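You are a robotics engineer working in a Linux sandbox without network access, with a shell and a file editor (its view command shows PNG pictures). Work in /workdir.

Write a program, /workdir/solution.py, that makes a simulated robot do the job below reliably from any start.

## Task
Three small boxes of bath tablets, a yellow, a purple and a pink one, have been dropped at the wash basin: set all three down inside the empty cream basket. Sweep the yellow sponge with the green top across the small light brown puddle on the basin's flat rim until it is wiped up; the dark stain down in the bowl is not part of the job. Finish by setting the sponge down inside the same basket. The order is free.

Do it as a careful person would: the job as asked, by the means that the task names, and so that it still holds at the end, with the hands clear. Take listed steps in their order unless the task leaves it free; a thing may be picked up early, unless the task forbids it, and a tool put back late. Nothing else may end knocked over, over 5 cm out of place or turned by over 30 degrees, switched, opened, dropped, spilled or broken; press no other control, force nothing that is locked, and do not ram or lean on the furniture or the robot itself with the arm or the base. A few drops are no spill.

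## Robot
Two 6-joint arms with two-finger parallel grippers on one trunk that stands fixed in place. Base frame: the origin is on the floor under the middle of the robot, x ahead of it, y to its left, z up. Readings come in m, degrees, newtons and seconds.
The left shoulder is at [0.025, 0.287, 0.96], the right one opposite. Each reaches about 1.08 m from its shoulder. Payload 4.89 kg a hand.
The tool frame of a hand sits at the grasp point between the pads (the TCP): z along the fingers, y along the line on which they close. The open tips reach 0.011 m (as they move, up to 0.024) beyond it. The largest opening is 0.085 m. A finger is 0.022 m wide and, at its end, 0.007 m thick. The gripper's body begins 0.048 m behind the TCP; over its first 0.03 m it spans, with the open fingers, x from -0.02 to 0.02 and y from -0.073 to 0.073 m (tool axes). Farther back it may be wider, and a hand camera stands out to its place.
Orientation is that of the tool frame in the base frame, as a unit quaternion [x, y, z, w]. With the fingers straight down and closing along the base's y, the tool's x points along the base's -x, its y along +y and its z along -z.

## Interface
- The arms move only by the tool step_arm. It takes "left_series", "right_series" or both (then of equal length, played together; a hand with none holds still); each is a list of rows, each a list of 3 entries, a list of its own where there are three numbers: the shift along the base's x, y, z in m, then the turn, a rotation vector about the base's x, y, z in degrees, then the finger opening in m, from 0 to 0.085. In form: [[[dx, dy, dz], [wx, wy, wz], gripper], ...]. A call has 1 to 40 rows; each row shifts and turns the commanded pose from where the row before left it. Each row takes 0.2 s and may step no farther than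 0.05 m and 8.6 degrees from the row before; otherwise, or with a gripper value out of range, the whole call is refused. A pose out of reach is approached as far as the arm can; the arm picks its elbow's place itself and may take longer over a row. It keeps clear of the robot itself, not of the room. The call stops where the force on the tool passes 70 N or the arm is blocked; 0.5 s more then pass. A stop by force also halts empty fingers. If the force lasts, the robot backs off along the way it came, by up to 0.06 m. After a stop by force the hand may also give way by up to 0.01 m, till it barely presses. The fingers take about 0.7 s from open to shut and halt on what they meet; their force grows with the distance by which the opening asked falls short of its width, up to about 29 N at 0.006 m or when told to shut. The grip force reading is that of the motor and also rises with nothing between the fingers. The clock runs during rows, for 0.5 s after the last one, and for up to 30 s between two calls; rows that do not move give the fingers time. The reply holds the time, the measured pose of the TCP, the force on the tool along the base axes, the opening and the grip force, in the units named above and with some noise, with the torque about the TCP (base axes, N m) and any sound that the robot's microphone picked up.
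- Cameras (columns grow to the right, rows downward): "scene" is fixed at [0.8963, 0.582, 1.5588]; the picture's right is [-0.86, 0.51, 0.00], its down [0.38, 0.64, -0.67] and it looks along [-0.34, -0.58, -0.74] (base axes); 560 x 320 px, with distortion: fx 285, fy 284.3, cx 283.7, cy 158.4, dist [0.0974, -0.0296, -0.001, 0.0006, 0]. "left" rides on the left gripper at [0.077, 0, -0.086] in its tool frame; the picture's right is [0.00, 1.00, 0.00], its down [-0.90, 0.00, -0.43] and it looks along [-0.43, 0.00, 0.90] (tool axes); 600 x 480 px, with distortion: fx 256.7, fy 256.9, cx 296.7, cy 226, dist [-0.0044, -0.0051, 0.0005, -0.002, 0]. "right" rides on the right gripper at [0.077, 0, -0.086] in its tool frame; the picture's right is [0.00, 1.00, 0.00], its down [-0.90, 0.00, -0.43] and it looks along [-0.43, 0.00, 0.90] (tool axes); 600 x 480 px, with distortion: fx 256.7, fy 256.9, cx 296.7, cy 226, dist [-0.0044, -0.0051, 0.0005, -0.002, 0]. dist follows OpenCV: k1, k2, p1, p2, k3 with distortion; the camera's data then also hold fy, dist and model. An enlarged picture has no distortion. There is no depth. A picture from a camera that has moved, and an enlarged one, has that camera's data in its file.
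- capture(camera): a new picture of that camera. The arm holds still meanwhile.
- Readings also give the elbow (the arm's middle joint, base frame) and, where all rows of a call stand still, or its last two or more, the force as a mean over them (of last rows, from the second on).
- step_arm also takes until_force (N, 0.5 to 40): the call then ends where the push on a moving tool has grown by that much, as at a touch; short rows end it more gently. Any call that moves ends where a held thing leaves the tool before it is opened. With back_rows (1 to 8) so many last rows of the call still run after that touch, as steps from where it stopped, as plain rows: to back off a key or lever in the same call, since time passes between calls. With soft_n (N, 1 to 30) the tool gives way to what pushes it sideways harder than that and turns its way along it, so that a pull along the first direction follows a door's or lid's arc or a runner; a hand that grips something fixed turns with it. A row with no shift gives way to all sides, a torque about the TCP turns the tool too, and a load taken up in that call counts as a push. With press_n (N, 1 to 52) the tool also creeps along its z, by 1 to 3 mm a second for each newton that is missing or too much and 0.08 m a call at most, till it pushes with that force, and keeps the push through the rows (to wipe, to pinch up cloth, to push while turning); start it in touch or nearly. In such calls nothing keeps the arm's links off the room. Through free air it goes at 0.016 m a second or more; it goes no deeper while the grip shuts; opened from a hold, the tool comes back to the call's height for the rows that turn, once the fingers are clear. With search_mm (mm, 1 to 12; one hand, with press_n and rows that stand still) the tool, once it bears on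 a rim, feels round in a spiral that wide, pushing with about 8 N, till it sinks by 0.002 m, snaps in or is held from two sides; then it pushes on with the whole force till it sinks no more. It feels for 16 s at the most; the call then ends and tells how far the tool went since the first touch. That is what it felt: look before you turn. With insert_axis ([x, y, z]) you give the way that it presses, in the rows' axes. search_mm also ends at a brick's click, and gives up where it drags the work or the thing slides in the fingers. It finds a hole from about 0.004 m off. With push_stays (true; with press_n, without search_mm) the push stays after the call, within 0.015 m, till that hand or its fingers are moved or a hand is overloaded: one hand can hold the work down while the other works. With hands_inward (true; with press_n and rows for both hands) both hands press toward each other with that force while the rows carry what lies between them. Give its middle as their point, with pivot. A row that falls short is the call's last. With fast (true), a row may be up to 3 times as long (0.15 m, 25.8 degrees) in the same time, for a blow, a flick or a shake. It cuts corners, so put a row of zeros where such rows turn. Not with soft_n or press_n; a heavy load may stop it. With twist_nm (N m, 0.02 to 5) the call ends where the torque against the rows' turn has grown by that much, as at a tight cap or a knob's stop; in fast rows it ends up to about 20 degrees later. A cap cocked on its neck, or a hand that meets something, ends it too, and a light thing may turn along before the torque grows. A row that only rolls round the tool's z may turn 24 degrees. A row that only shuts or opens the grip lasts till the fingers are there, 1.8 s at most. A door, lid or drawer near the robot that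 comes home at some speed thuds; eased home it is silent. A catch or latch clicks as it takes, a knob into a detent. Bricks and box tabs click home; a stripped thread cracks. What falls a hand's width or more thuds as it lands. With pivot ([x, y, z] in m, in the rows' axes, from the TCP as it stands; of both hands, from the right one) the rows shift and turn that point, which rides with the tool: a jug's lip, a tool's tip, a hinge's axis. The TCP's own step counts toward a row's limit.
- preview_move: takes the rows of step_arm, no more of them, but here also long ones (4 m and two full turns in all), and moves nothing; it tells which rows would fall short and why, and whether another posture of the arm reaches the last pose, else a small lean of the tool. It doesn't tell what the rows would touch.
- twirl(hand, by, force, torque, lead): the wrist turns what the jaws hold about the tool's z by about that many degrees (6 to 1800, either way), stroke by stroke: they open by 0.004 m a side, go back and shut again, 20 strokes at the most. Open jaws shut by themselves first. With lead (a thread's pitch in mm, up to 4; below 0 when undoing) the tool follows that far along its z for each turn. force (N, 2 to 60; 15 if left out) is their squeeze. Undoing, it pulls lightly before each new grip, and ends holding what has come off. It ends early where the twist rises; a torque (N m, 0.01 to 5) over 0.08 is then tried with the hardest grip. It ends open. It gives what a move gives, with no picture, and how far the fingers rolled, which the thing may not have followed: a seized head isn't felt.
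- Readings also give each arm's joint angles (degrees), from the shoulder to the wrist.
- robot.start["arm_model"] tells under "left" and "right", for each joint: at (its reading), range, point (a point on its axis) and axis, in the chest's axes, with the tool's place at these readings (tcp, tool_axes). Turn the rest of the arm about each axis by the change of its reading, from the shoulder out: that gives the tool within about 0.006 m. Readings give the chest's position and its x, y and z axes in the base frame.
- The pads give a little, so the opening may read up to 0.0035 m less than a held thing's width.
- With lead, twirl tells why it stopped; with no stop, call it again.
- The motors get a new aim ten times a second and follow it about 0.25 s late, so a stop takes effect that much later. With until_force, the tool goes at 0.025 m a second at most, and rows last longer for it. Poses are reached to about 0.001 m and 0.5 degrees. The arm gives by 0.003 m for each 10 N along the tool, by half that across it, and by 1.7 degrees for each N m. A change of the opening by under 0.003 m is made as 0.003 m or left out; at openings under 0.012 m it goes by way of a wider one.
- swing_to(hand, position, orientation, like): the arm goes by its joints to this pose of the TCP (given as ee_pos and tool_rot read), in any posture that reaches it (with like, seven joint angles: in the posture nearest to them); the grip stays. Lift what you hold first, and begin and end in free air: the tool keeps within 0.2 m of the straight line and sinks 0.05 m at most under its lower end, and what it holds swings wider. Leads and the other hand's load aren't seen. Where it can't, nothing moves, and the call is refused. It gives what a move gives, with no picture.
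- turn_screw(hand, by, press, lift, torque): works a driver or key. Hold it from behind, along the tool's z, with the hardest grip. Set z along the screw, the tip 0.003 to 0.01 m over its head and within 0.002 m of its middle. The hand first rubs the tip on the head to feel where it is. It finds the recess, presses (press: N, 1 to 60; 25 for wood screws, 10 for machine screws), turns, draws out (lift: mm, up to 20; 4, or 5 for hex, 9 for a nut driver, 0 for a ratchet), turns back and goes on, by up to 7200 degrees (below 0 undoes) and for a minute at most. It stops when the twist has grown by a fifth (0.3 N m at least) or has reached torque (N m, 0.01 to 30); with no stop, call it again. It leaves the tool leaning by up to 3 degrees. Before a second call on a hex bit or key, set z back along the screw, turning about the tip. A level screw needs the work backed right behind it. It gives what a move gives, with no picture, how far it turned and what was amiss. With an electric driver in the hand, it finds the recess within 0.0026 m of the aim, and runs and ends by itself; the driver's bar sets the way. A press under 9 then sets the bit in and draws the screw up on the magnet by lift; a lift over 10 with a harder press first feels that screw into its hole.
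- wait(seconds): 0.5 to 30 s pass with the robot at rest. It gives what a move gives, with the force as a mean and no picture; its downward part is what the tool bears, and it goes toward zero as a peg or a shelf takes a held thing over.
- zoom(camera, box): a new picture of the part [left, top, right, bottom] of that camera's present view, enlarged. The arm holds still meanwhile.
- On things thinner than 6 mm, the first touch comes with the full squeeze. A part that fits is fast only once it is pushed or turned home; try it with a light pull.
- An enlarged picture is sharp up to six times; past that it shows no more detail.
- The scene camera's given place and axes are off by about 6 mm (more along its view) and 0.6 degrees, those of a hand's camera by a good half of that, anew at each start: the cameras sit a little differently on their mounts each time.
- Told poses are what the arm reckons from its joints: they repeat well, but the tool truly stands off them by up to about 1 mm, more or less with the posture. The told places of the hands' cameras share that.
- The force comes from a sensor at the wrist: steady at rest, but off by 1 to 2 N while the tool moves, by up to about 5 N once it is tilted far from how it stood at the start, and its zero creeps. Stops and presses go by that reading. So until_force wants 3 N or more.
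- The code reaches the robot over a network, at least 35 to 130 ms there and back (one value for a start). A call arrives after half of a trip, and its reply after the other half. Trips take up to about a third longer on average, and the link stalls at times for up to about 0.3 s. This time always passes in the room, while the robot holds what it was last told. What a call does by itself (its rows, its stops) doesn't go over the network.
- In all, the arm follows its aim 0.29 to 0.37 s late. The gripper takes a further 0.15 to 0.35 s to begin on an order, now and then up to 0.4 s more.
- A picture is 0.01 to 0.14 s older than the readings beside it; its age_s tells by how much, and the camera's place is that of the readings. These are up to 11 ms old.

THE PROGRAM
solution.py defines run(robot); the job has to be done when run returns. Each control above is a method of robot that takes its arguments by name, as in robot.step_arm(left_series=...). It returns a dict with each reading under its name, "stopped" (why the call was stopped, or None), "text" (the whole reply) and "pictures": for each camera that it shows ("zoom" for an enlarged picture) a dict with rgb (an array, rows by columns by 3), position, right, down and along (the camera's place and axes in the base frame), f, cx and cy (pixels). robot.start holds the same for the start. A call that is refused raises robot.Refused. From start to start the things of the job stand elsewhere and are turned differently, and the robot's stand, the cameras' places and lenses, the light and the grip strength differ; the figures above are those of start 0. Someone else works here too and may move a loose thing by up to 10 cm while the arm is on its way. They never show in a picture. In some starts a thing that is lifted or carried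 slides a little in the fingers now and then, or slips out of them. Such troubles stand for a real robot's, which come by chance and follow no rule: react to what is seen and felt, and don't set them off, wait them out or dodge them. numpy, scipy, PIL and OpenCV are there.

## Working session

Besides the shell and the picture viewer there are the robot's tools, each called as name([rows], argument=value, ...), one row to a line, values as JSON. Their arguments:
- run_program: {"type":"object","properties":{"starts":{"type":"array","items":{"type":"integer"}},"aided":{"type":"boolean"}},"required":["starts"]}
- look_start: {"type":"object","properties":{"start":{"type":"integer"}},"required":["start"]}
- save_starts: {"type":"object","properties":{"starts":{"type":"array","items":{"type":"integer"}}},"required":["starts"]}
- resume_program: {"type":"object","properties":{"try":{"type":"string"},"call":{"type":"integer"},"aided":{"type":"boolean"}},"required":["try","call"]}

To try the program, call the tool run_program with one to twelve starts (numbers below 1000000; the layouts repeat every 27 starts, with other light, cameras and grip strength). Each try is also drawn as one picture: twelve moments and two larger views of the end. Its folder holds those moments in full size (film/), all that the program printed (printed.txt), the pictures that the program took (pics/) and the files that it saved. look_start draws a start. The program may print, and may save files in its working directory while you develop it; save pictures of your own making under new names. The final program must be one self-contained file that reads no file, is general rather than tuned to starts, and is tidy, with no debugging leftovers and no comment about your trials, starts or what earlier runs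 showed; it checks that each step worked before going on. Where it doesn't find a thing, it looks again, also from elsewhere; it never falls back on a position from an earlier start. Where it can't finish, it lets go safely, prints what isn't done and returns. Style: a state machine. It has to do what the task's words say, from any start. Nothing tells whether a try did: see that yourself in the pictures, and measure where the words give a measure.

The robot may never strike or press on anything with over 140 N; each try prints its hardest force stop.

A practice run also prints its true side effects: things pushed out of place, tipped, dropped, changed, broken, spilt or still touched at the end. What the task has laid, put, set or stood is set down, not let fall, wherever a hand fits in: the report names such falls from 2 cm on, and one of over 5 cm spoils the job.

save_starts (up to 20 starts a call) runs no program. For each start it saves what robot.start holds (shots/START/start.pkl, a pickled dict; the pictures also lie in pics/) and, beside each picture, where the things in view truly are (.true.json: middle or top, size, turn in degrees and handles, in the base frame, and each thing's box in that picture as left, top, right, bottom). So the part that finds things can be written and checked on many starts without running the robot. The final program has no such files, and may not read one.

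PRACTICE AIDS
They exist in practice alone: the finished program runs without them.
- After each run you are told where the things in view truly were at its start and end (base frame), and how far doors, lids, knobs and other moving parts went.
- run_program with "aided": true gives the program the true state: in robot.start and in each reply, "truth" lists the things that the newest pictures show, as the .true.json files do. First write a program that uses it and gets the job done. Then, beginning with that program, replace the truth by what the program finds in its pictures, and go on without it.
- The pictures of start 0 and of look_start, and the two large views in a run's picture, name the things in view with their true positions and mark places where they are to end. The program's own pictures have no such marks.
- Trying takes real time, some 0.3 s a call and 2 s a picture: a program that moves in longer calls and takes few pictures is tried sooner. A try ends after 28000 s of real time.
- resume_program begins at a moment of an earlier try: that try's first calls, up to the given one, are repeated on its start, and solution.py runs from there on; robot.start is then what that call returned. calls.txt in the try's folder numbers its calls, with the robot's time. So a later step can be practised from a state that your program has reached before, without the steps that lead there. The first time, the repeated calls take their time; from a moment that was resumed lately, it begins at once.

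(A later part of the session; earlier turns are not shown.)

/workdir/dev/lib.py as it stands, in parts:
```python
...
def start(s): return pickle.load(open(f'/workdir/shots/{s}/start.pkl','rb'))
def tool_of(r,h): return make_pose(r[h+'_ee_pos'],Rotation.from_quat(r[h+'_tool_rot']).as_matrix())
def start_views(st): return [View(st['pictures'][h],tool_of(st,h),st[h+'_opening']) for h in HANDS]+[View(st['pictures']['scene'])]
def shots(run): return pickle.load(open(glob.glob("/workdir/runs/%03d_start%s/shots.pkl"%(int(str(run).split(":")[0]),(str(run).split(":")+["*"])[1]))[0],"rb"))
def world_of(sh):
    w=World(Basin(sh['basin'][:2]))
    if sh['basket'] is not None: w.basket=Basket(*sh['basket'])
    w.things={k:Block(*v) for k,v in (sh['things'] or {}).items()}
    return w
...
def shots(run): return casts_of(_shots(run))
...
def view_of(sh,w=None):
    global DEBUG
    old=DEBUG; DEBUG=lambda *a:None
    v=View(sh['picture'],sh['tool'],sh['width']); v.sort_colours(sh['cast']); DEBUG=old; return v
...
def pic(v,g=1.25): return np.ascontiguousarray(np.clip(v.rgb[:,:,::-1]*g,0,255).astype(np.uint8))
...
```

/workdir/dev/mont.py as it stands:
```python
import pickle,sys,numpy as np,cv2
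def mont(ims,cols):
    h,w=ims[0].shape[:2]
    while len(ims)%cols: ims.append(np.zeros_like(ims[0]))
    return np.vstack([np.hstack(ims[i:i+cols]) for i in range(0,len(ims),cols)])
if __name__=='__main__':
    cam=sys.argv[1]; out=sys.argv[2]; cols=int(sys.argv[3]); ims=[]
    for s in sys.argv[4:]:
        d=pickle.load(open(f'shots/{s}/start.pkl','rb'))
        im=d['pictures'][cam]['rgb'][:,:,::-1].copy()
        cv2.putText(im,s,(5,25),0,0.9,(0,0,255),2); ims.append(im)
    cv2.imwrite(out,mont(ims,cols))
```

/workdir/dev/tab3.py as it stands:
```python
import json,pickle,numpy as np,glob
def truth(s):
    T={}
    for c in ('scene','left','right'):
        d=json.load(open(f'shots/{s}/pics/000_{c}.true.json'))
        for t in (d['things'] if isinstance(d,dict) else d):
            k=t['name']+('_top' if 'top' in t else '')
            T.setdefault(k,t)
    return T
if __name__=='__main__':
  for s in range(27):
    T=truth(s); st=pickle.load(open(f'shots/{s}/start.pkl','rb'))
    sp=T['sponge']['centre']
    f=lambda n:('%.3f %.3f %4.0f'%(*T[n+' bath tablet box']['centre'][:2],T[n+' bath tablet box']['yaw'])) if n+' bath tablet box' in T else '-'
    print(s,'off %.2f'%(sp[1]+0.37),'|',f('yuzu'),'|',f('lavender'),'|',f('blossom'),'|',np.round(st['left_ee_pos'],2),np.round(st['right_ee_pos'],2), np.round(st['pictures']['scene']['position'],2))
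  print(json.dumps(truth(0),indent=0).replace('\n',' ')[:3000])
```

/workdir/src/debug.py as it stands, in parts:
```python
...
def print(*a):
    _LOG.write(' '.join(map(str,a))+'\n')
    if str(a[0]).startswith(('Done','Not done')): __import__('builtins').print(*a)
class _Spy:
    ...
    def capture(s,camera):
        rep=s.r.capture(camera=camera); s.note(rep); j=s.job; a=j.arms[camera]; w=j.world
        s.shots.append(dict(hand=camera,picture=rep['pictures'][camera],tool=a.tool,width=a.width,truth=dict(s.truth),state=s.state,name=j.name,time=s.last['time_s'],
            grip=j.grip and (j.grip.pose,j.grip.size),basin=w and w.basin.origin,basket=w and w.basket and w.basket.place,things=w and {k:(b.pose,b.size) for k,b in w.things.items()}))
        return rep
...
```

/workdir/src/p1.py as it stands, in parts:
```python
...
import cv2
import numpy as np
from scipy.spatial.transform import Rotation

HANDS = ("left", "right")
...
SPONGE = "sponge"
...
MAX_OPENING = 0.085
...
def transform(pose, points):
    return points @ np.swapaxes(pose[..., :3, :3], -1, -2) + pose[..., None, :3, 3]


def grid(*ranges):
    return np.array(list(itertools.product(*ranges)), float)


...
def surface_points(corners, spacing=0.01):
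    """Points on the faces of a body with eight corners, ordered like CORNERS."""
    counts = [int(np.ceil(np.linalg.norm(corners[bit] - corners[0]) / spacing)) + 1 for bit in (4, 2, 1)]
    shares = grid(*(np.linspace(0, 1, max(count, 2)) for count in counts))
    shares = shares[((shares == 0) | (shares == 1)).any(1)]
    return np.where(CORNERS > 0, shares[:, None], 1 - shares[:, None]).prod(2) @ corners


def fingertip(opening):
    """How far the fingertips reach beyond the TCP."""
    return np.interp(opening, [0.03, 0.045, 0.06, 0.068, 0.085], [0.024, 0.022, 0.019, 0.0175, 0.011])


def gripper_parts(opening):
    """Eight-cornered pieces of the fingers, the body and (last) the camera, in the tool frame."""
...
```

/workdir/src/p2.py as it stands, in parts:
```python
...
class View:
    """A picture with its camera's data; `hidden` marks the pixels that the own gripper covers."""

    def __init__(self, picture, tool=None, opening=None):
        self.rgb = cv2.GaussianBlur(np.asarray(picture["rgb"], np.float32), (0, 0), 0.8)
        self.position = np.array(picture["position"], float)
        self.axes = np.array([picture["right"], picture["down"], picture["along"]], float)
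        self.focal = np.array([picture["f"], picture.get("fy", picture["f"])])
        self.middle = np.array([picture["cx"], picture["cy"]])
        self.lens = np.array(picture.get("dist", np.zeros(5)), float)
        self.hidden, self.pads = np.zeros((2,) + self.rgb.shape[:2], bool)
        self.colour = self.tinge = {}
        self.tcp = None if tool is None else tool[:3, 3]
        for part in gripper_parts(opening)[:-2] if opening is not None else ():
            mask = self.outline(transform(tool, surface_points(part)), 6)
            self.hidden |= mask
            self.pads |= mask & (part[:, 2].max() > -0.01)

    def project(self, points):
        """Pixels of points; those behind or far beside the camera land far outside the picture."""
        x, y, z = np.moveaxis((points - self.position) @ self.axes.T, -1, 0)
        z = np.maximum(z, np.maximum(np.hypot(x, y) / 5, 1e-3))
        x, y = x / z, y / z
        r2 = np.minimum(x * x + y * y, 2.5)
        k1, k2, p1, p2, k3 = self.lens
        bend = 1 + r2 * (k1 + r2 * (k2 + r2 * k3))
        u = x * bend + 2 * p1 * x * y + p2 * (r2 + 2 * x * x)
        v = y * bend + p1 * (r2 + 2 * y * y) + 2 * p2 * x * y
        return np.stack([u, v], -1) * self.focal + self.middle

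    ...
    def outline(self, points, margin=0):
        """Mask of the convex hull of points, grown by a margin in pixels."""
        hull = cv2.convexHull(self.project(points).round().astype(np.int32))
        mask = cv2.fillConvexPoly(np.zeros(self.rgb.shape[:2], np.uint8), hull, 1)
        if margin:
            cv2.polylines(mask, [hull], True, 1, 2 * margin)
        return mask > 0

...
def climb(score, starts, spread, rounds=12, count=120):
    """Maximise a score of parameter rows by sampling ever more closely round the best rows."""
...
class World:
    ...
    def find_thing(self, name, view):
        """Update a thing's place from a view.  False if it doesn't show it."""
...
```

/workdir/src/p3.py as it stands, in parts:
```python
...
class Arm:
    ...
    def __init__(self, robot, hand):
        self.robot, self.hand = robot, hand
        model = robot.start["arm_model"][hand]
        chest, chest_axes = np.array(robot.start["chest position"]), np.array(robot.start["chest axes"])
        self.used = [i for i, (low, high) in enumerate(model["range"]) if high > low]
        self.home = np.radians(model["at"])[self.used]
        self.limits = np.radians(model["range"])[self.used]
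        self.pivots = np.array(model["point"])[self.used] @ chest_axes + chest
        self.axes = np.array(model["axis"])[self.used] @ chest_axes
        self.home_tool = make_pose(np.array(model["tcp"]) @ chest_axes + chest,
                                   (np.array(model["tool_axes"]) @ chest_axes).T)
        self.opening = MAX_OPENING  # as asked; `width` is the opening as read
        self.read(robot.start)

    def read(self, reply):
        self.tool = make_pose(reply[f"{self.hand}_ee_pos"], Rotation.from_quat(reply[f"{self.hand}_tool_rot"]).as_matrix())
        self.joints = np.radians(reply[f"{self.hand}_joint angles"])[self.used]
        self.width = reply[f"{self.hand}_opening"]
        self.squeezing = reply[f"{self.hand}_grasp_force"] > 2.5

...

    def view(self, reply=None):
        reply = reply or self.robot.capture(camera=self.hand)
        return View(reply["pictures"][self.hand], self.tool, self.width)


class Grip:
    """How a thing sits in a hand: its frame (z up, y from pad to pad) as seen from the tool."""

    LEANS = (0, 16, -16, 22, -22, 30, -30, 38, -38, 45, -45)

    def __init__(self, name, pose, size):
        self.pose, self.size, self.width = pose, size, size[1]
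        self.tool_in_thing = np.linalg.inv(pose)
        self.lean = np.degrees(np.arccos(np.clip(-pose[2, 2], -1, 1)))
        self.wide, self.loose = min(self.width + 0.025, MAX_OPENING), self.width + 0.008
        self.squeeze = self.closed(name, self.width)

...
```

View /workdir/dev/m1.png

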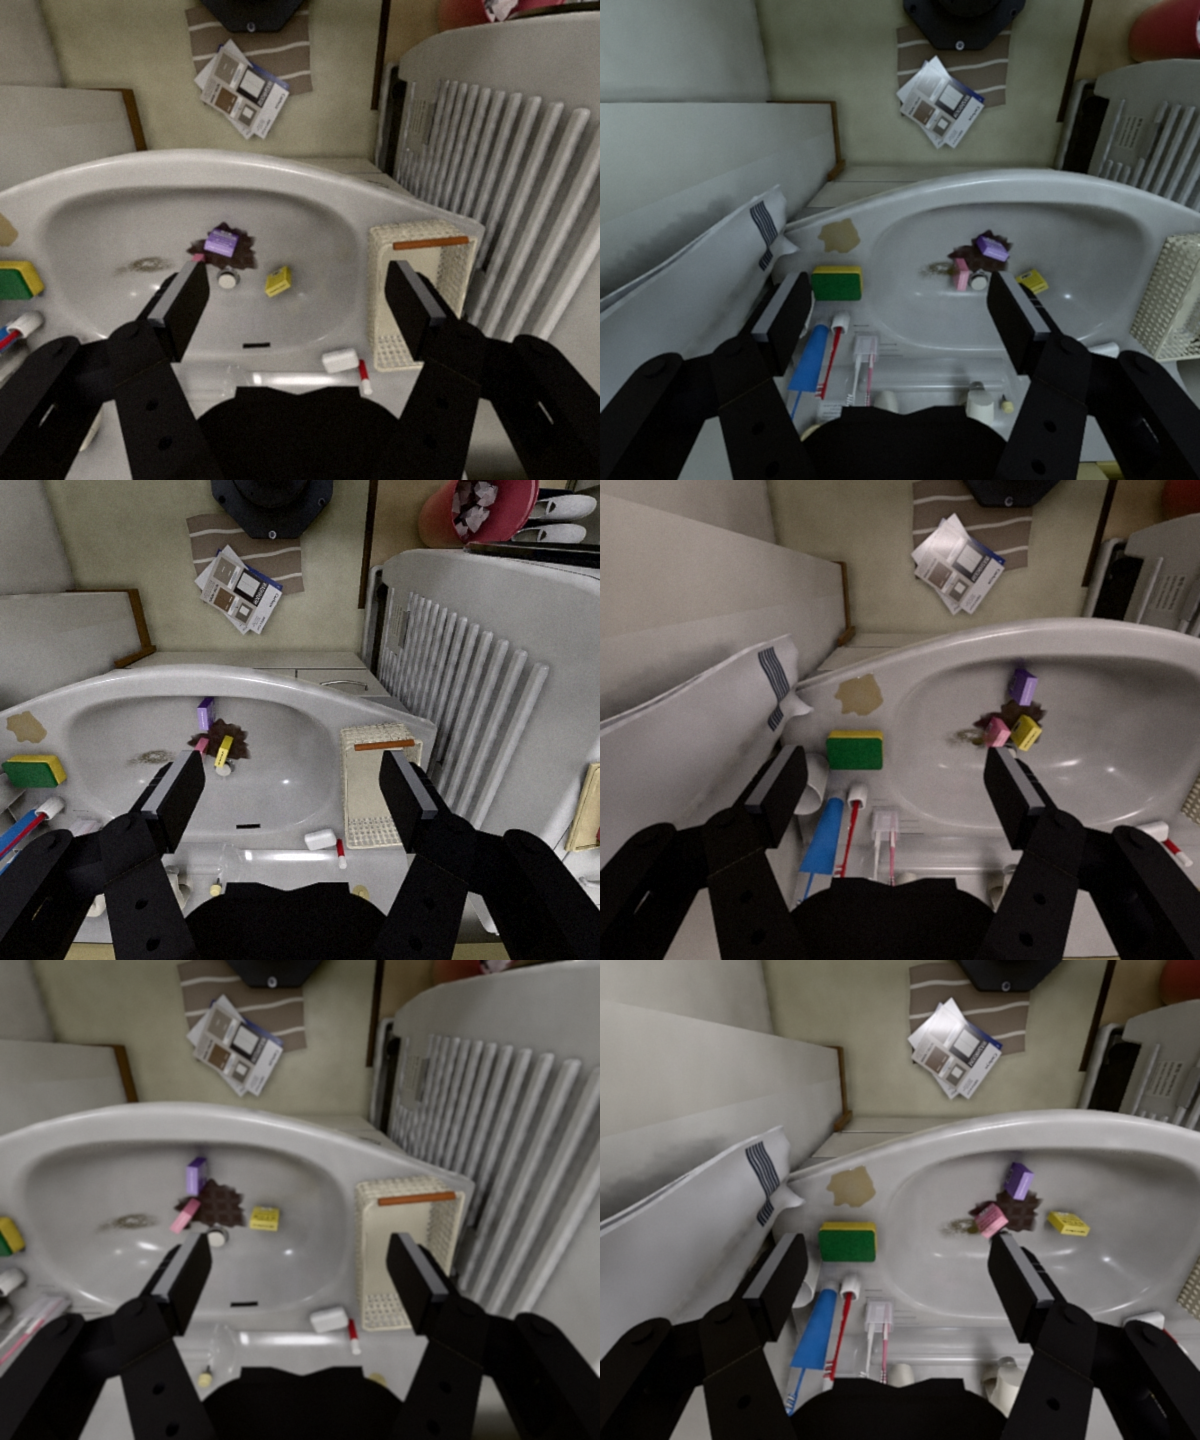

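```bash
cd /workdir && cat > dev/c1.py <<'E'
exec(open('/workdir/dev/lib.py').read())
from scipy.ndimage import map_coordinates
def marks(tip=0.011,th=0.007,hw=0.011,L=0.034,pad=0.0426):
    # edges: (a,b,outward)
    E=[((-hw,pad,tip-0.001),(-hw,pad,tip-L),(0,-1,0),10),((-hw+0.001,pad,tip),(hw-0.001,pad,tip),(0,-1,0),10),((hw,pad+0.001,tip),(hw,pad+th-0.001,tip),(0.6,0,0.3),6)]
    P=[];N=[]
    for a,b,n,c in E:
        for s in (1,-1):
            P.append(np.linspace(a,b,c)*[1,s,1]); N.append(np.tile(np.array(n)*[1,s,1],(c,1)))
    return np.vstack(P),np.vstack(N)
def fit(v,tool,**kw):
    P,N=marks(**kw); g=np.log(v.rgb.mean(2)+25)
    def score(rows):
        pts=lambda s: v.project(transform(tool,P+s*0.0007*N-rows[:,None]))
        val=lambda q: map_coordinates(g,[q[...,1],q[...,0]],order=1,mode='nearest')
        return (val(pts(1))-val(pts(-1))).mean(1)
    st=grid(*[np.arange(-0.012,0.0121,0.0015)]*3)
    return climb(score,st,[0.001]*3,8)
if __name__=='__main__':
    R=[];ims=[]
    for s in range(27):
        st=start(s)
        for h in HANDS:
            tool=tool_of(st,h); v=View(st['pictures'][h],tool,st[h+'_opening'])
            t=time.time(); o,q=fit(v,tool); R.append(o)
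            print(s,h,(np.linalg.inv(tool)@[*v.position,1])[:3]*1000,v.focal,(o*1000).round(1),f'{q:.2f} {time.time()-t:.2f}s')
            if s in(0,5,9):
                im=cv2.resize(pic(v,1.6),None,fx=3,fy=3,interpolation=cv2.INTER_CUBIC)
                for p in v.project(transform(tool,marks()[0]-o)): cv2.circle(im,tuple(((p+0.5)*3*16).astype(int)),20,(0,0,255),-1,cv2.LINE_AA,4)
                ims.append(im[720:1140,400:1400])
    R=np.array(R)*1000; print(R.mean(0),R.std(0))
    cv2.imwrite('/workdir/dev/m1.png',cv2.resize(mont(ims,2),None,fx=0.8,fy=0.8))
E
python dev/c1.py
```

```text
0 left [ 77.   -1.5 -85.2] [256.7 256.9] [-3.6  1.5 -2.9] 0.78 0.09s
0 right [ 77.071   0.4   -85.446] [256.7 256.9] [ 0.5 -1.6 -0.6] 0.61 0.09s
1 left [ 78.43    0.9   -85.157] [256.7 256.9] [-4.6 -1.1 -1.9] 0.75 0.08s
1 right [ 76.4    -0.471 -85.499] [256.7 256.9] [ 0.4  1.  -4.8] 0.70 0.07s
2 left [ 77.298  -1.326 -85.498] [256.7 256.9] [ 0.1 -0.2  4.6] 0.96 0.07s
2 right [ 76.629   0.2   -85.753] [256.7 256.9] [-1.4  1.   6.1] 0.71 0.08s
3 left [ 75.7   1.  -85.2] [256.7 256.9] [ 0.1 -3.4  3.4] 0.93 0.07s
3 right [ 76.729  -0.471 -85.453] [256.7 256.9] [1.3 2.3 1.7] 0.67 0.08s
4 left [ 75.5  -0.6 -85.2] [256.7 256.9] [0.8 1.3 2.3] 0.87 0.08s
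4 right [ 76.9    -0.171 -85.3  ] [256.7 256.9] [ 0.4  0.1 -2.7] 0.81 0.08s
5 left [ 75.1  -0.2 -85.1] [256.7 256.9] [ 2.3  2.7 -2.1] 0.84 0.07s
5 right [ 77.2    -0.171 -85.7  ] [256.7 256.9] [-2.1  0.9 -1. ] 0.71 0.07s
6 left [ 77.    1.5 -85.2] [256.7 256.9] [-1.   0.3 -4.3] 0.83 0.07s
6 right [ 77.   -1.  -85.5] [256.7 256.9] [-0.1  0.  -1.3] 0.55 0.07s
7 left [ 78.    0.9 -85.3] [256.7 256.9] [-1.9 -1.3 -0.2] 0.86 0.08s
7 right [ 76.1  -0.2 -84.7] [256.7 256.9] [ 0.7 -1.3 -8.8] 0.56 0.08s
8 left [ 75.2   0.8 -85.2] [256.7 256.9] [ 2.7  2.7 -5.1] 0.86 0.08s
8 right [ 77.1  -0.2 -85.4] [256.7 256.9] [-0.1  1.8  2.4] 0.77 0.08s
9 left [ 78.   -1.1 -85.2] [256.7 256.9] [ 0.1  0.1 -0.7] 0.71 0.07s
9 right [ 76.7     0.629 -85.401] [256.7 256.9] [ 0.4 -1.   2.8] 0.73 0.08s
10 left [ 78.    1.4 -85. ] [256.7 256.9] [ 0.6  2.4 -2. ] 0.80 0.09s
10 right [ 76.53   -0.33  -85.254] [256.7 256.9] [-0.7 -0.2  0.1] 0.63 0.07s
11 left [ 75.701   0.649 -85.3  ] [256.7 256.9] [ 0.5 -0.5  1.8] 0.85 0.08s
11 right [ 77.1     0.017 -85.6  ] [256.7 256.9] [-2.7 -0.9 -0.1] 0.60 0.08s
12 left [ 76.4   1.3 -85.2] [256.7 256.9] [-2.4 -1.4 -2. ] 0.84 0.08s
12 right [ 76.6    -0.329 -85.401] [256.7 256.9] [1.1 2.1 2.5] 0.63 0.07s
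13 left [ 75.598   1.051 -85.4  ] [256.7 256.9] [-0.5 -2.1 -4.4] 0.79 0.07s
13 right [ 77.1  -0.3 -85.3] [256.7 256.9] [-0.1 -0.8  0.7] 0.67 0.07s
14 left [ 75.1  -0.3 -85.3] [256.7 256.9] [-1.6 -2.7  6.6] 0.91 0.07s
14 right [ 77.3   0.1 -85.3] [256.7 256.9] [-5.2 -0.8  2.1] 0.70 0.07s
15 left [ 75.898  -1.322 -85.298] [256.7 256.9] [2.5 1.1 6.9] 0.84 0.07s
15 right [ 76.829   0.258 -85.456] [256.7 256.9] [-4.2  2.8  5.9] 0.81 0.07s
16 left [ 75.7     0.329 -85.301] [256.7 256.9] [ 2.5 -0.2 -4. ] 0.75 0.07s
16 right [ 77.2    -0.272 -85.8  ] [256.7 256.9] [-3.9 -2.  -2.1] 0.69 0.07s
17 left [ 77.332   1.174 -85.558] [256.7 256.9] [-0.4 -1.8 -2.1] 0.73 0.07s
17 right [ 76.5    -0.271 -85.6  ] [256.7 256.9] [-1.5 -0.5  2.1] 0.76 0.07s
18 left [ 77.1  -1.3 -85.4] [256.7 256.9] [-1.8 -0.7  5.1] 0.86 0.07s
18 right [ 76.63    0.447 -85.553] [256.7 256.9] [-3.6 -2.2  4.6] 0.73 0.07s
19 left [ 75.9   1.2 -85.4] [256.7 256.9] [ 1.7 -0.3 -0. ] 0.82 0.08s
19 right [ 76.929  -0.396 -85.453] [256.7 256.9] [-3.7  3.8 -1.7] 0.49 0.08s
20 left [ 77.8   0.  -85.3] [256.7 256.9] [ 0.2  4.4 -2.4] 0.88 0.07s
20 right [ 76.971  -0.1   -85.446] [256.7 256.9] [-3.6 -0.3 -3. ] 0.56 0.07s
21 left [ 77.032   1.246 -85.454] [256.7 256.9] [ 0.9 -2.4 -3.6] 0.77 0.08s
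21 right [ 76.7  -0.4 -85.6] [256.7 256.9] [ 0.9 -0.   2.4] 0.60 0.08s
22 left [ 77.972  -0.144 -85.644] [256.7 256.9] [-3.8  1.1 -2.1] 0.80 0.08s
22 right [ 76.4     0.228 -85.801] [256.7 256.9] [-2.6 -1.5  1. ] 0.81 0.07s
23 left [ 76.096  -1.852 -84.8  ] [256.7 256.9] [ 1.2  6.9 -3.5] 0.86 0.07s
23 right [ 77.001   0.617 -85.299] [256.7 256.9] [-1.3  2.1  3.8] 0.63 0.07s
24 left [ 77.832  -1.115 -85.254] [256.7 256.9] [-3.9 -0.5  3.4] 0.81 0.07s
24 right [ 76.5   0.5 -85.5] [256.7 256.9] [ 0.2  0.6 -1.6] 0.75 0.08s
25 left [ 76.    1.4 -85.5] [256.7 256.9] [ 1.6 -6.  -2.3] 0.80 0.08s
25 right [ 76.9  -0.8 -85.5] [256.7 256.9] [ 1.4  0.4 -1.5] 0.77 0.07s
26 left [ 77.9   0.4 -85.5] [256.7 256.9] [-1.5  0.9  6. ] 0.87 0.08s
26 right [ 76.5     0.029 -85.5  ] [256.7 256.9] [-2.8  1.8 -4.3] 0.62 0.07s
[-0.767  0.151 -0.013] [2.038 2.079 3.479]
```

View /workdir/dev/m1.png

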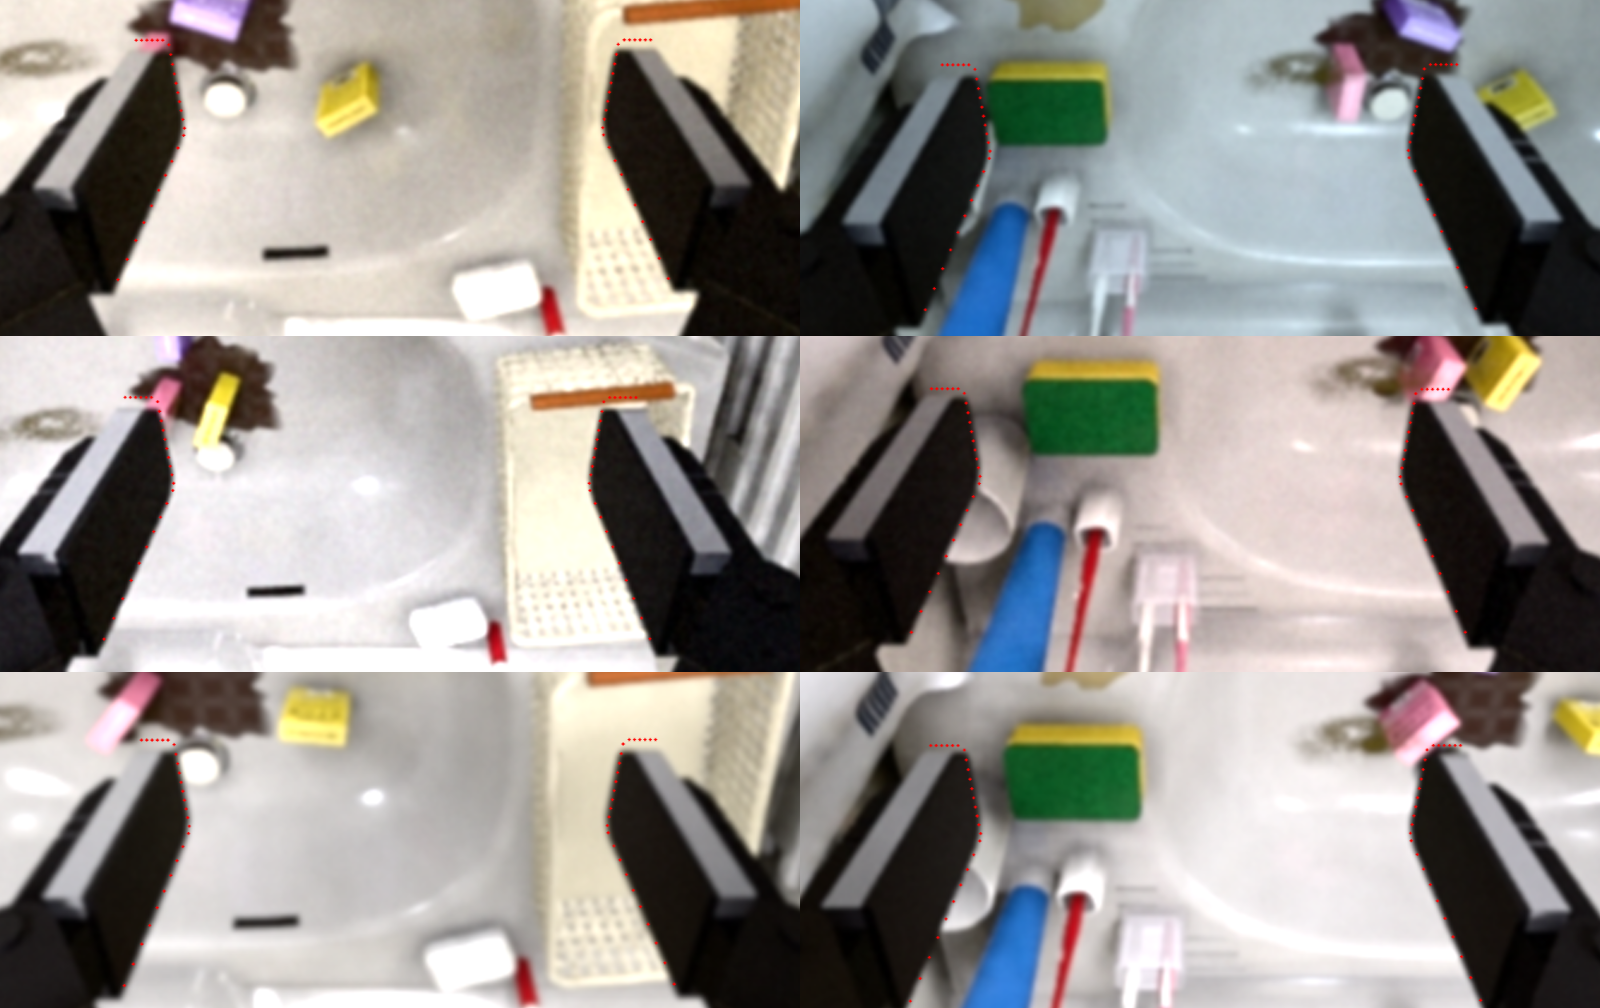

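```bash
cd /workdir && cat > dev/c2.py <<'E'
exec(open('/workdir/dev/c1.py').read().split("if __name__")[0])
DEBUG=lambda *a:None
for run in ('16:105','16:102','16:103','16:4','16:6','16:9'):
    S=shots(run)
    for h in HANDS:
        O=[];M=[]
        for sh in S:
            if sh['hand']==h and sh['width']>0.084:
                v=View(sh['picture'],sh['tool'],sh['width']); o,q=fit(v,sh['tool'],hw=0.010); O.append([*(o*1000),q]); M.append((np.linalg.inv(sh['tool'])@[*v.position,1])[:3]*1000)
        O=np.array(O); print(run,h,len(O),'median',np.median(O,0).round(2),'std',O.std(0).round(2),'best',O[np.argmax(O[:,3])].round(2),'mount sd',np.std(M,0).round(2))
E
python dev/c2.py
```

```text
16:105 left 11 median [-4.42  1.98  0.17  0.88] std [0.71 1.23 0.59 0.12] best [-4.42  2.31  0.04  1.15] mount sd [0.6  1.23 0.31]
16:105 right 4 median [-0.21 -3.11  7.26  0.77] std [2.31 1.26 2.73 0.2 ] best [-0.76 -3.08  7.81  1.07] mount sd [0.28 0.16 0.16]
16:102 left 14 median [-0.51 -2.01  6.15  0.75] std [1.28 1.28 0.77 0.17] best [-0.12 -0.47  6.01  1.09] mount sd [1.17 1.42 0.42]
16:102 right 5 median [6.52 4.17 0.3  0.84] std [0.25 0.21 0.2  0.26] best [6.18 3.95 0.54 1.17] mount sd [0.16 0.18 0.24]
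16:103 left 14 median [-0.44  1.92  4.18  0.82] std [0.5  0.81 0.45 0.12] best [-0.53  1.99  4.69  1.02] mount sd [0.43 0.78 0.3 ]
16:103 right 4 median [ 2.94 -0.98  1.86  1.  ] std [1.42 0.58 1.86 0.27] best [ 2.66 -0.99  2.12  1.19] mount sd [0.2  0.17 0.11]
16:4 left 14 median [2.42 0.71 2.74 0.87] std [1.38 0.7  0.43 0.12] best [-0.15  0.85  2.33  1.16] mount sd [1.36 0.67 0.36]
16:4 right 4 median [ 2.18 -0.76 -2.57  1.  ] std [0.24 0.17 0.38 0.29] best [ 2.35 -0.7  -3.07  1.22] mount sd [0.19 0.21 0.24]
16:6 left 15 median [ 0.33  0.7  -4.85  0.78] std [0.61 0.84 0.42 0.11] best [ 1.14  0.7  -4.46  0.98] mount sd [0.76 0.91 0.32]
16:6 right 4 median [ 0.86 -0.96 -1.21  0.95] std [0.51 0.23 0.55 0.26] best [ 0.54 -0.81 -1.1   1.11] mount sd [0.18 0.19 0.2 ]
16:9 left 17 median [ 2.69  0.18 -0.65  0.66] std [1.36 1.18 0.7  0.11] best [ 3.53  0.91 -0.35  0.85] mount sd [1.27 1.18 0.36]
16:9 right 4 median [ 1.89 -0.03  3.19  0.89] std [0.19 0.08 0.27 0.21] best [ 1.83 -0.11  2.96  1.01] mount sd [0.06 0.17 0.26]
```

```bash
cd /workdir && cat > dev/c3.py <<'E'
exec(open('/workdir/dev/c1.py').read().split("if __name__")[0])
DEBUG=lambda *a:None
ALL=[]
for run in ('16:105','16:102','16:103','16:4','16:6','16:9'):
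    S=shots(run)
    for h in HANDS:
        O=[];D=[]
        for sh in S:
            if sh['hand']==h and sh['width']>0.084:
                v=View(sh['picture'],sh['tool'],sh['width']); o,q=fit(v,sh['tool'],hw=0.010); m=(np.linalg.inv(sh['tool'])@[*v.position,1])[:3]; O.append([*((o+m)*1000),q])
        O=np.array(O); best=O[np.argmax(O[:,3])]; print(run,h,len(O),'median',np.median(O,0).round(2),'std',O.std(0).round(2),'best',best.round(2))
        E=[[],[]]
        for sh in S:
            if sh['hand']==h and sh['state'] in('APPROACH','GRASP') and sh['grip'] is None and sh['name']!=SPONGE:
                for k in(0,1):
                    v=view_of(sh); w=world_of(sh)
                    if k: v.position=transform(sh['tool'],best[None,:3]/1000)[0]
                    if w.find_thing(sh['name'],v): E[k].append((w.things[sh['name']].centre-sh['truth'][TN[sh['name']]]['centre'])[:2]*1000)
        if E[0]: print('   before',np.round(E[0]).astype(int).tolist(),'\n   after ',np.round(E[1]).astype(int).tolist())
E
python dev/c3.py
```

```text
16:105 left 11 median [ 72.17   3.52 -84.69   0.88] std [0.32 0.11 0.43 0.12] best [ 71.92   3.51 -84.34   1.15]
   before [[-3, -7], [-2, -7], [-1, -6], [-6, 0], [-7, 0], [-7, -2], [-8, -3], [-8, -3], [7, 1], [6, 2], [6, 2]] 
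   after  [[-1, -1], [-1, -1], [-2, -3], [-1, 1], [-2, 0], [-2, 0], [-4, 0], [-1, -1], [1, -1], [0, 0], [0, 0]]
16:105 right 4 median [ 76.5   -3.44 -77.97   0.77] std [2.11 1.22 2.59 0.2 ] best [ 76.44  -3.32 -77.62   1.07]
16:102 left 14 median [ 76.03  -2.35 -78.54   0.75] std [0.17 0.21 0.58 0.17] best [ 75.96  -2.44 -79.11   1.09]
   before [[-1, 1], [-1, 2], [-3, -2], [-2, -3], [-3, -3], [0, -2], [-2, -2], [-1, 1], [-2, 2], [-2, 2]] 
   after  [[-2, 0], [-2, 0], [1, 0], [1, 0], [0, -1], [0, 1], [0, 0], [-1, 0], [-1, 0], [-1, 0]]
16:102 right 5 median [ 82.48   3.81 -85.29   0.84] std [0.3  0.09 0.34 0.26] best [ 82.41   3.73 -84.79   1.17]
16:103 left 14 median [ 77.85   3.04 -80.65   0.82] std [0.22 0.13 0.31 0.12] best [ 77.92   3.18 -80.77   1.02]
   before [[1, -3], [2, -2], [2, -2], [2, -2], [-1, -3], [-2, -2], [0, -2]] 
   after  [[-1, -1], [-1, 0], [0, -1], [0, 0], [-1, 0], [0, 0], [-2, 0]]
16:103 right 4 median [ 79.54  -1.24 -83.54   1.  ] std [1.39 0.72 1.84 0.27] best [ 79.32  -1.26 -83.08   1.19]
16:4 left 14 median [ 78.07   0.62 -82.78   0.87] std [0.15 0.17 0.21 0.12] best [ 78.03   0.16 -82.84   1.16]
   before [[3, -1], [3, 0], [2, 1], [1, -2], [2, -1], [1, -1], [1, -1], [1, -1], [1, 1], [2, 1], [1, 1]] 
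   after  [[0, -2], [1, -1], [3, -1], [-1, 0], [-1, 0], [-1, 0], [-1, 0], [0, 0], [1, 1], [2, 1], [1, 0]]
16:4 right 4 median [ 78.56  -0.29 -87.87   1.  ] std [0.1  0.1  0.29 0.29] best [ 78.53  -0.1  -88.53   1.22]
16:6 left 15 median [ 77.87   1.72 -89.81   0.78] std [0.26 0.21 0.27 0.11] best [ 77.47   1.72 -89.3    0.98]
   before [[2, 0], [2, 0], [11, 14], [-2, 2], [2, 4], [2, 3], [-1, 0], [-2, 1], [-3, 1]] 
   after  [[0, -2], [0, 0], [-1, 0], [-1, 1], [2, 0], [1, 0], [1, -1], [-1, 1], [0, 0]]
16:6 right 4 median [ 77.69  -0.71 -86.71   0.95] std [0.34 0.11 0.37 0.26] best [ 77.39  -0.71 -86.58   1.11]
16:9 left 17 median [ 79.7   -0.92 -85.82   0.66] std [0.3  0.17 0.46 0.11] best [ 79.53  -0.92 -85.53   0.85]
   before [[-2, 1], [-2, 1], [-2, 1], [-2, -1], [-2, -1], [-2, -2], [0, -1], [0, 0], [0, -1], [0, 0], [0, 0], [-1, -2], [-1, -3], [-1, -2]] 
   after  [[0, -1], [0, -1], [0, -2], [2, -1], [1, 0], [1, -1], [0, 2], [-1, 1], [-1, 0], [-1, 0], [-1, 0], [0, 1], [0, 1], [0, 0]]
16:9 right 4 median [ 77.99  -0.3  -82.57   0.89] std [0.19 0.12 0.12 0.21] best [ 78.01  -0.15 -82.5    1.01]
```

```bash
cd /workdir && cp -r src dev/src_016 && python - <<'E'
import re
p=open('src/p1.py').read()
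p=p.replace("import numpy as np\nfrom scipy","import numpy as np\nfrom scipy.ndimage import map_coordinates\nfrom scipy")
open('src/p1.py','w').write(p)

p=open('src/p2.py').read()
old=p[p.index("    def __init__(self, picture, tool=None, opening=None):"):p.index("    def project(self, points):")]
new='''    def __init__(self, picture):
        self.rgb = cv2.GaussianBlur(np.asarray(picture["rgb"], np.float32), (0, 0), 0.8)
        self.position = np.array(picture["position"], float)
        self.axes = np.array([picture["right"], picture["down"], picture["along"]], float)
        self.focal = np.array([picture["f"], picture.get("fy", picture["f"])])
        self.middle = np.array([picture["cx"], picture["cy"]])
        self.lens = np.array(picture.get("dist", np.zeros(5)), float)
        self.hidden, self.pads = np.zeros((2,) + self.rgb.shape[:2], bool)
        self.colour = self.tinge = {}
        self.tcp = None

    def measure_mount(self, tool):
        """How clearly the wide open pads show, and the camera's place on the tool that their edges tell."""
        tip, pad = fingertip(MAX_OPENING), MAX_OPENING / 2
        edge = np.vstack([np.linspace((-0.01, pad, tip - 0.034), (-0.01, pad, tip - 0.001), 12),
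                          np.linspace((-0.009, pad, tip), (0.009, pad, tip), 12)])
        dark, light = (np.vstack([side, side * [1, -1, 1]]) for side in (edge + [0, 7e-4, 0], edge - [0, 7e-4, 0]))
        shade = np.log(self.rgb.mean(2) + 25)

        def contrast(shifts):
            low, high = (self.project(transform(tool, side - shifts[:, None])).T[::-1] for side in (dark, light))
            return (map_coordinates(shade, high, order=1) - map_coordinates(shade, low, order=1)).mean(0)

        shift, value = climb(contrast, grid(*[np.linspace(-0.012, 0.012, 17)] * 3), [0.001] * 3, 8)
        return value, (self.position - tool[:3, 3]) @ tool[:3, :3] + shift

    def mount_on(self, tool, place, opening):
        """Set the camera to its measured place on the tool, if there is one, and mark the gripper."""
        self.tcp = tool[:3, 3]
        if place is not None:
            self.position = self.tcp + tool[:3, :3] @ place
        for part in gripper_parts(opening)[:-2]:
            mask = self.outline(transform(tool, surface_points(part)), 6)
            self.hidden |= mask
            self.pads |= mask & (part[:, 2].max() > -0.01)

'''
p=p.replace(old,new)
open('src/p2.py','w').write(p)

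p=open('src/p3.py').read()
old=p[p.index("    def view(self, reply=None):"):p.index("class Grip:")]
new='''    def view(self, reply=None):
        """The hand camera's picture, new or from a reply, with the camera where its clearest view put it."""
        view = View((reply or self.robot.capture(camera=self.hand))["pictures"][self.hand])
        if self.width > MAX_OPENING - 0.001:
            self.mount = max(self.mount, view.measure_mount(self.tool), key=lambda fit: fit[0])
        view.mount_on(self.tool, self.mount[1], self.width)
        return view


'''
p=p.replace(old,new)
p=p.replace("""        self.read(robot.start)
""","""        self.mount = (0.5, None)    # the contrast to beat, and the camera's measured place on the tool
        self.read(robot.start)
""")
open('src/p3.py','w').write(p)

p=open('dev/lib.py').read()
p=p.replace("def start_views(st): return [View(st['pictures'][h],tool_of(st,h),st[h+'_opening']) for h in HANDS]","def mk(picture,tool,width,mount=None):\n    v=View(picture); v.mount_on(tool,mount,width); return v\ndef start_views(st): return [mk(st['pictures'][h],tool_of(st,h),st[h+'_opening']) for h in HANDS]")
p=p.replace("""    c={}
    for sh in S:
""","""    c={}; m_={h:(0.5,None) for h in HANDS}
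    for sh in S:
        if sh['width']>0.084 and m_[sh['hand']][0]<1.0: m_[sh['hand']]=max(m_[sh['hand']],View(sh['picture']).measure_mount(sh['tool']),key=lambda x:x[0])
        sh['mount']=m_[sh['hand']][1]
""")
p=p.replace("View(sh['picture'],sh['tool'],sh['width'])","mk(sh['picture'],sh['tool'],sh['width'],sh['mount'])")
open('dev/lib.py','w').write(p)
E
cat > dev/c4.py <<'E'
exec(open('/workdir/dev/lib.py').read())
R=[]
for s in range(27):
    st=start(s)
    for h in HANDS:
        q,o=View(st['pictures'][h]).measure_mount(tool_of(st,h)); R.append([*(o*1000),q])
R=np.array(R); print(R.mean(0),R.std(0),R.min(0),R.max(0))
for run in ('16:105','16:102','16:103','16:4','16:6','16:9'):
    S=shots(run)
    for h in HANDS:
        O=np.array([[*(o*1000),q] for q,o in (View(sh['picture']).measure_mount(sh['tool']) for sh in S if sh['hand']==h and sh['width']>0.084)])
        print(run,h,len(O),'median',np.median(O,0).round(2),'std',O.std(0).round(2),'first',O[0].round(2),'best',O[np.argmax(O[:,3])].round(2))
E
python dev/c4.py; cat dev/b4.py; cat dev/a3.py
```

```text
[ 76.78    0.186 -85.201   1.029] [1.777 1.9   3.413 0.15 ] [ 72.875  -4.575 -93.27    0.667] [ 79.452   4.996 -78.247   1.32 ]
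16:105 left 11 median [ 71.7    3.51 -84.61   1.07] std [0.32 0.11 0.42 0.12] first [ 71.7    3.29 -84.61   1.07] best [ 71.53   3.51 -84.37   1.24]
16:105 right 4 median [ 76.1   -3.38 -77.98   0.92] std [3.11 1.74 3.47 0.26] first [ 75.88  -3.28 -77.73   1.3 ] best [ 75.88  -3.28 -77.73   1.3 ]
16:102 left 14 median [ 75.55  -2.33 -78.63   0.91] std [0.14 0.21 0.53 0.19] first [ 75.58  -2.46 -77.61   0.9 ] best [ 75.66  -2.31 -79.03   1.26]
16:102 right 5 median [ 81.93   3.77 -85.37   0.99] std [0.19 0.03 0.2  0.29] first [ 81.81   3.77 -85.37   1.31] best [ 81.93   3.77 -84.97   1.32]
16:103 left 14 median [ 77.43   3.03 -80.65   1.  ] std [0.15 0.13 0.27 0.13] first [ 77.44   3.17 -80.46   0.97] best [ 77.5    3.19 -80.75   1.19]
16:103 right 4 median [ 78.82  -1.2  -83.4    1.15] std [0.12 0.07 0.14 0.31] first [ 78.79  -1.16 -83.4    1.33] best [ 78.72  -1.26 -83.2    1.38]
16:4 left 14 median [ 77.57   0.64 -82.83   1.02] std [0.16 0.17 0.2  0.15] first [ 77.47   0.71 -82.5    1.15] best [ 77.55   0.16 -83.04   1.31]
16:4 right 4 median [ 78.1   -0.27 -87.99   1.14] std [0.12 0.13 0.32 0.33] first [ 77.91  -0.41 -87.93   1.34] best [ 78.23  -0.08 -88.5    1.38]
16:6 left 15 median [ 77.34   1.73 -89.88   0.91] std [0.25 0.21 0.33 0.13] first [ 77.21   1.9  -89.48   0.96] best [ 76.98   1.73 -89.42   1.14]
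16:6 right 4 median [ 77.17  -0.71 -86.84   1.07] std [0.29 0.07 0.33 0.29] first [ 76.98  -0.75 -86.67   1.24] best [ 76.98  -0.75 -86.67   1.24]
16:9 left 17 median [ 79.14  -0.93 -85.98   0.83] std [0.23 0.16 0.34 0.11] first [ 79.15  -0.7  -86.62   0.83] best [ 79.12  -0.96 -85.6    1.01]
16:9 right 4 median [ 77.47  -0.32 -82.73   1.04] std [0.2  0.11 0.12 0.26] first [ 77.43  -0.18 -82.68   1.17] best [ 77.43  -0.18 -82.68   1.17]
# replay perception on recorded shots with the recorded belief; report errors against truth
exec(open('/workdir/dev/lib.py').read())
import collections
verbose='-v' in sys.argv; res=collections.defaultdict(list)
for run in [a for a in sys.argv[1:] if a[0]!='-']:
    S=shots(run); cnt=collections.Counter()
    for i,sh in enumerate(S):
        key=(sh['state'],sh['name']); cnt[key]+=1
        if cnt[key]>4: continue
        w=world_of(sh); v=view_of(sh); out={}
        for n,b in list(w.things.items()):
            t=sh['truth'].get(TN[n])
            if n==SPONGE: w.things[n]=Block(b.pose,np.sort(SIZE[n])[np.argsort(np.argsort(b.size))])
            if t and np.linalg.norm(b.centre-t['centre'])>0.012: del w.things[n]
        def DEBUG(kind,name,a,b,ok): out[kind]=(a,b,ok)
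        def rep(kind,n,exp=None):
            a,b,ok=out[kind]; t=sh['truth'].get(TN[n]); e=(a.centre-t['centre'])*1000 if a is not None and t else np.zeros(3)
            main=n==sh['name'] and sh['state'] in('APPROACH','GRASP','SET_DOWN','CARRY','WIPE')
            bad=(ok and np.linalg.norm(e)>8) or (main and (not ok or b<0.72)); x=''
            if exp: x=f'adj {(a.centre-exp.centre)*1000} {angle_between(a.pose,exp.pose):.0f} prior err {(exp.centre-t["centre"])*1000}'; bad|=angle_between(a.pose,exp.pose)>5
            if ok: res[kind,main].append((np.linalg.norm(e),b))
            if bad or verbose and main: print(run,i,sh['state'],kind,n,f'{b:.2f}',ok,'err',e.round(),a and a.size,x)
        if sh['grip'] is not None:
            n=sh['name']; sz=np.sort(SIZE[n])[np.argsort(np.argsort(sh['grip'][1]))]
            exp=Block(sh['tool']@sh['grip'][0],sz); h=w.find_held(n,v,exp); rep('held',n,exp)
            v.hide(h or exp)
        if w.basket and sh['tool'][1,3]>w.basin.origin[1]+0.25:
            a,b,_=w.fit_basket(v,w.basket.place); t=sh['truth']['soap basket_top']
            e=(a.place[:2]-t['top'][:2])*1000 if a else np.ones(2)*99; dy=(a.place[2]-t['yaw']-90+180)%360-180 if a else 0
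            res['basket',True].append((np.linalg.norm(e),b))
            if np.linalg.norm(e)>6 or abs(dy)>1.2 or b<0.75: print(run,i,sh['state'],'basket',f'{b:.2f}',e.round(),round(dy,1),'diff',round(a.inside.differs_by(w.basket.inside)*1000))
        for n in THINGS[::-1]:
            if sh['grip'] is not None and n==sh['name']: continue
            w.find_thing(n,v); rep('thing',n)
for k,r in res.items(): r=np.array(r); print(k,len(r),'err p50/90/max',np.percentile(r[:,0],[50,90,100]).round(1),'val p2/10/50',np.percentile(r[:,1],[2,10,50]))
exec(open('/workdir/dev/lib.py').read())
NAMES={'yellow box':'yuzu','purple box':'lavender','pink box':'blossom'}
class Fake:
    def __init__(s,st): s.start=st
def setup(s):
    st=start(s); T=truth(s); off=T['sponge']['centre'][1]+0.37
    w=World(Basin([0.775,-0.018+off])); w.basket=Basket(0.775,0.355+off,6)
    for n,k in NAMES.items():
        t=T[k+' bath tablet box']; w.things[n]=Block(make_pose(t['centre'],turn('z',t['yaw'])),t['size'])
    w.things[SPONGE]=Block(make_pose(T['sponge']['centre']),[0.064,0.094,0.032])
    w.stain=grid(np.arange(0.71,0.85,0.01),np.arange(-0.1,0.06,0.01)+off,[0.643])
    arms={h:Arm(Fake(st),h) for h in HANDS}
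    for h,p in (('left',(-0.2,0.27,1.1)),('right',(-0.255,-0.242,1.08))):
        a=arms[h]; a.tool=make_pose(w.basin.origin+p,turn('y',180-15*(h=='right'))); a.joints=a.solve(a.tool[None])[0][0]
    return w,arms,Planner(w,arms),off
if __name__=='__main__':
  for s in map(int,sys.argv[1:]):
    w,arms,P,off=setup(s); L,R=arms['left'],arms['right']
    puddle=grid([0.615,0.69],np.array([-0.40,-0.32])+off,[0.79])
    if s==0:
        for lean in Grip.LEANS:
            g=[x for x in Grip.options('pink box',SIZE['pink box']) if abs(x.lean-abs(lean))<.1][int(lean<0)]
            print(lean,[P.room_to_put(L,'x',[g],np.array([w.basket.pose@make_pose([u,v,.03],turn('z',y)) for y in (90,-90)]))[0]*1000 for u,v in P.BOX_SLOTS])
        gs=Grip.options(SPONGE,SIZE[SPONGE]); print('sponge basket',P.room_to_use(SPONGE,gs,None)*1000,'wipe',P.room_to_use(SPONGE,gs,puddle)*1000)
    line=f'{s}'
    for n in BOXES:
        t=time.time(); g=P.grasp(L,n,lambda gs:P.room_to_use(n,gs,None))
        line+=f' | {n[:4]} '+(f'L {g.room*1000:.0f} lean {g.grip.lean:.0f}' if g else 'none')+f' {time.time()-t:.1f}s'
        if not g or g.room<P.ENOUGH:
            t=time.time(); g=P.grasp(R,n,lambda gs:P.handover_places(R,n,gs,None)[0])
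            line+=' R '+(f'{g.room*1000:.0f} w{g.grip.width} lean {g.grip.lean:.0f}' if g else 'none')+f' {time.time()-t:.1f}s'
        if g:
            if g.arm is L: w.things[n]=Block(P.basket_places(n,[g.grip])[1][0],g.grip.size); line+=str(w.basket.inside.local(w.things[n].centre)[:2])
            else: del w.things[n]
    t=time.time(); g=P.grasp(R,SPONGE,lambda gs:P.room_to_use(SPONGE,gs,puddle))
    line+=' | sp '+(f'{g.room*1000:.0f} lean {g.grip.lean:.0f}' if g else 'none')+f' {time.time()-t:.1f}s'
    if g: t=time.time(); r,p=P.handover_places(R,SPONGE,[g.grip],None); line+=f' {r*1000} {None if p[0] is None else p[0][:2,3]-[0,off]} {time.time()-t:.1f}s'
    print(line,flush=True)
```

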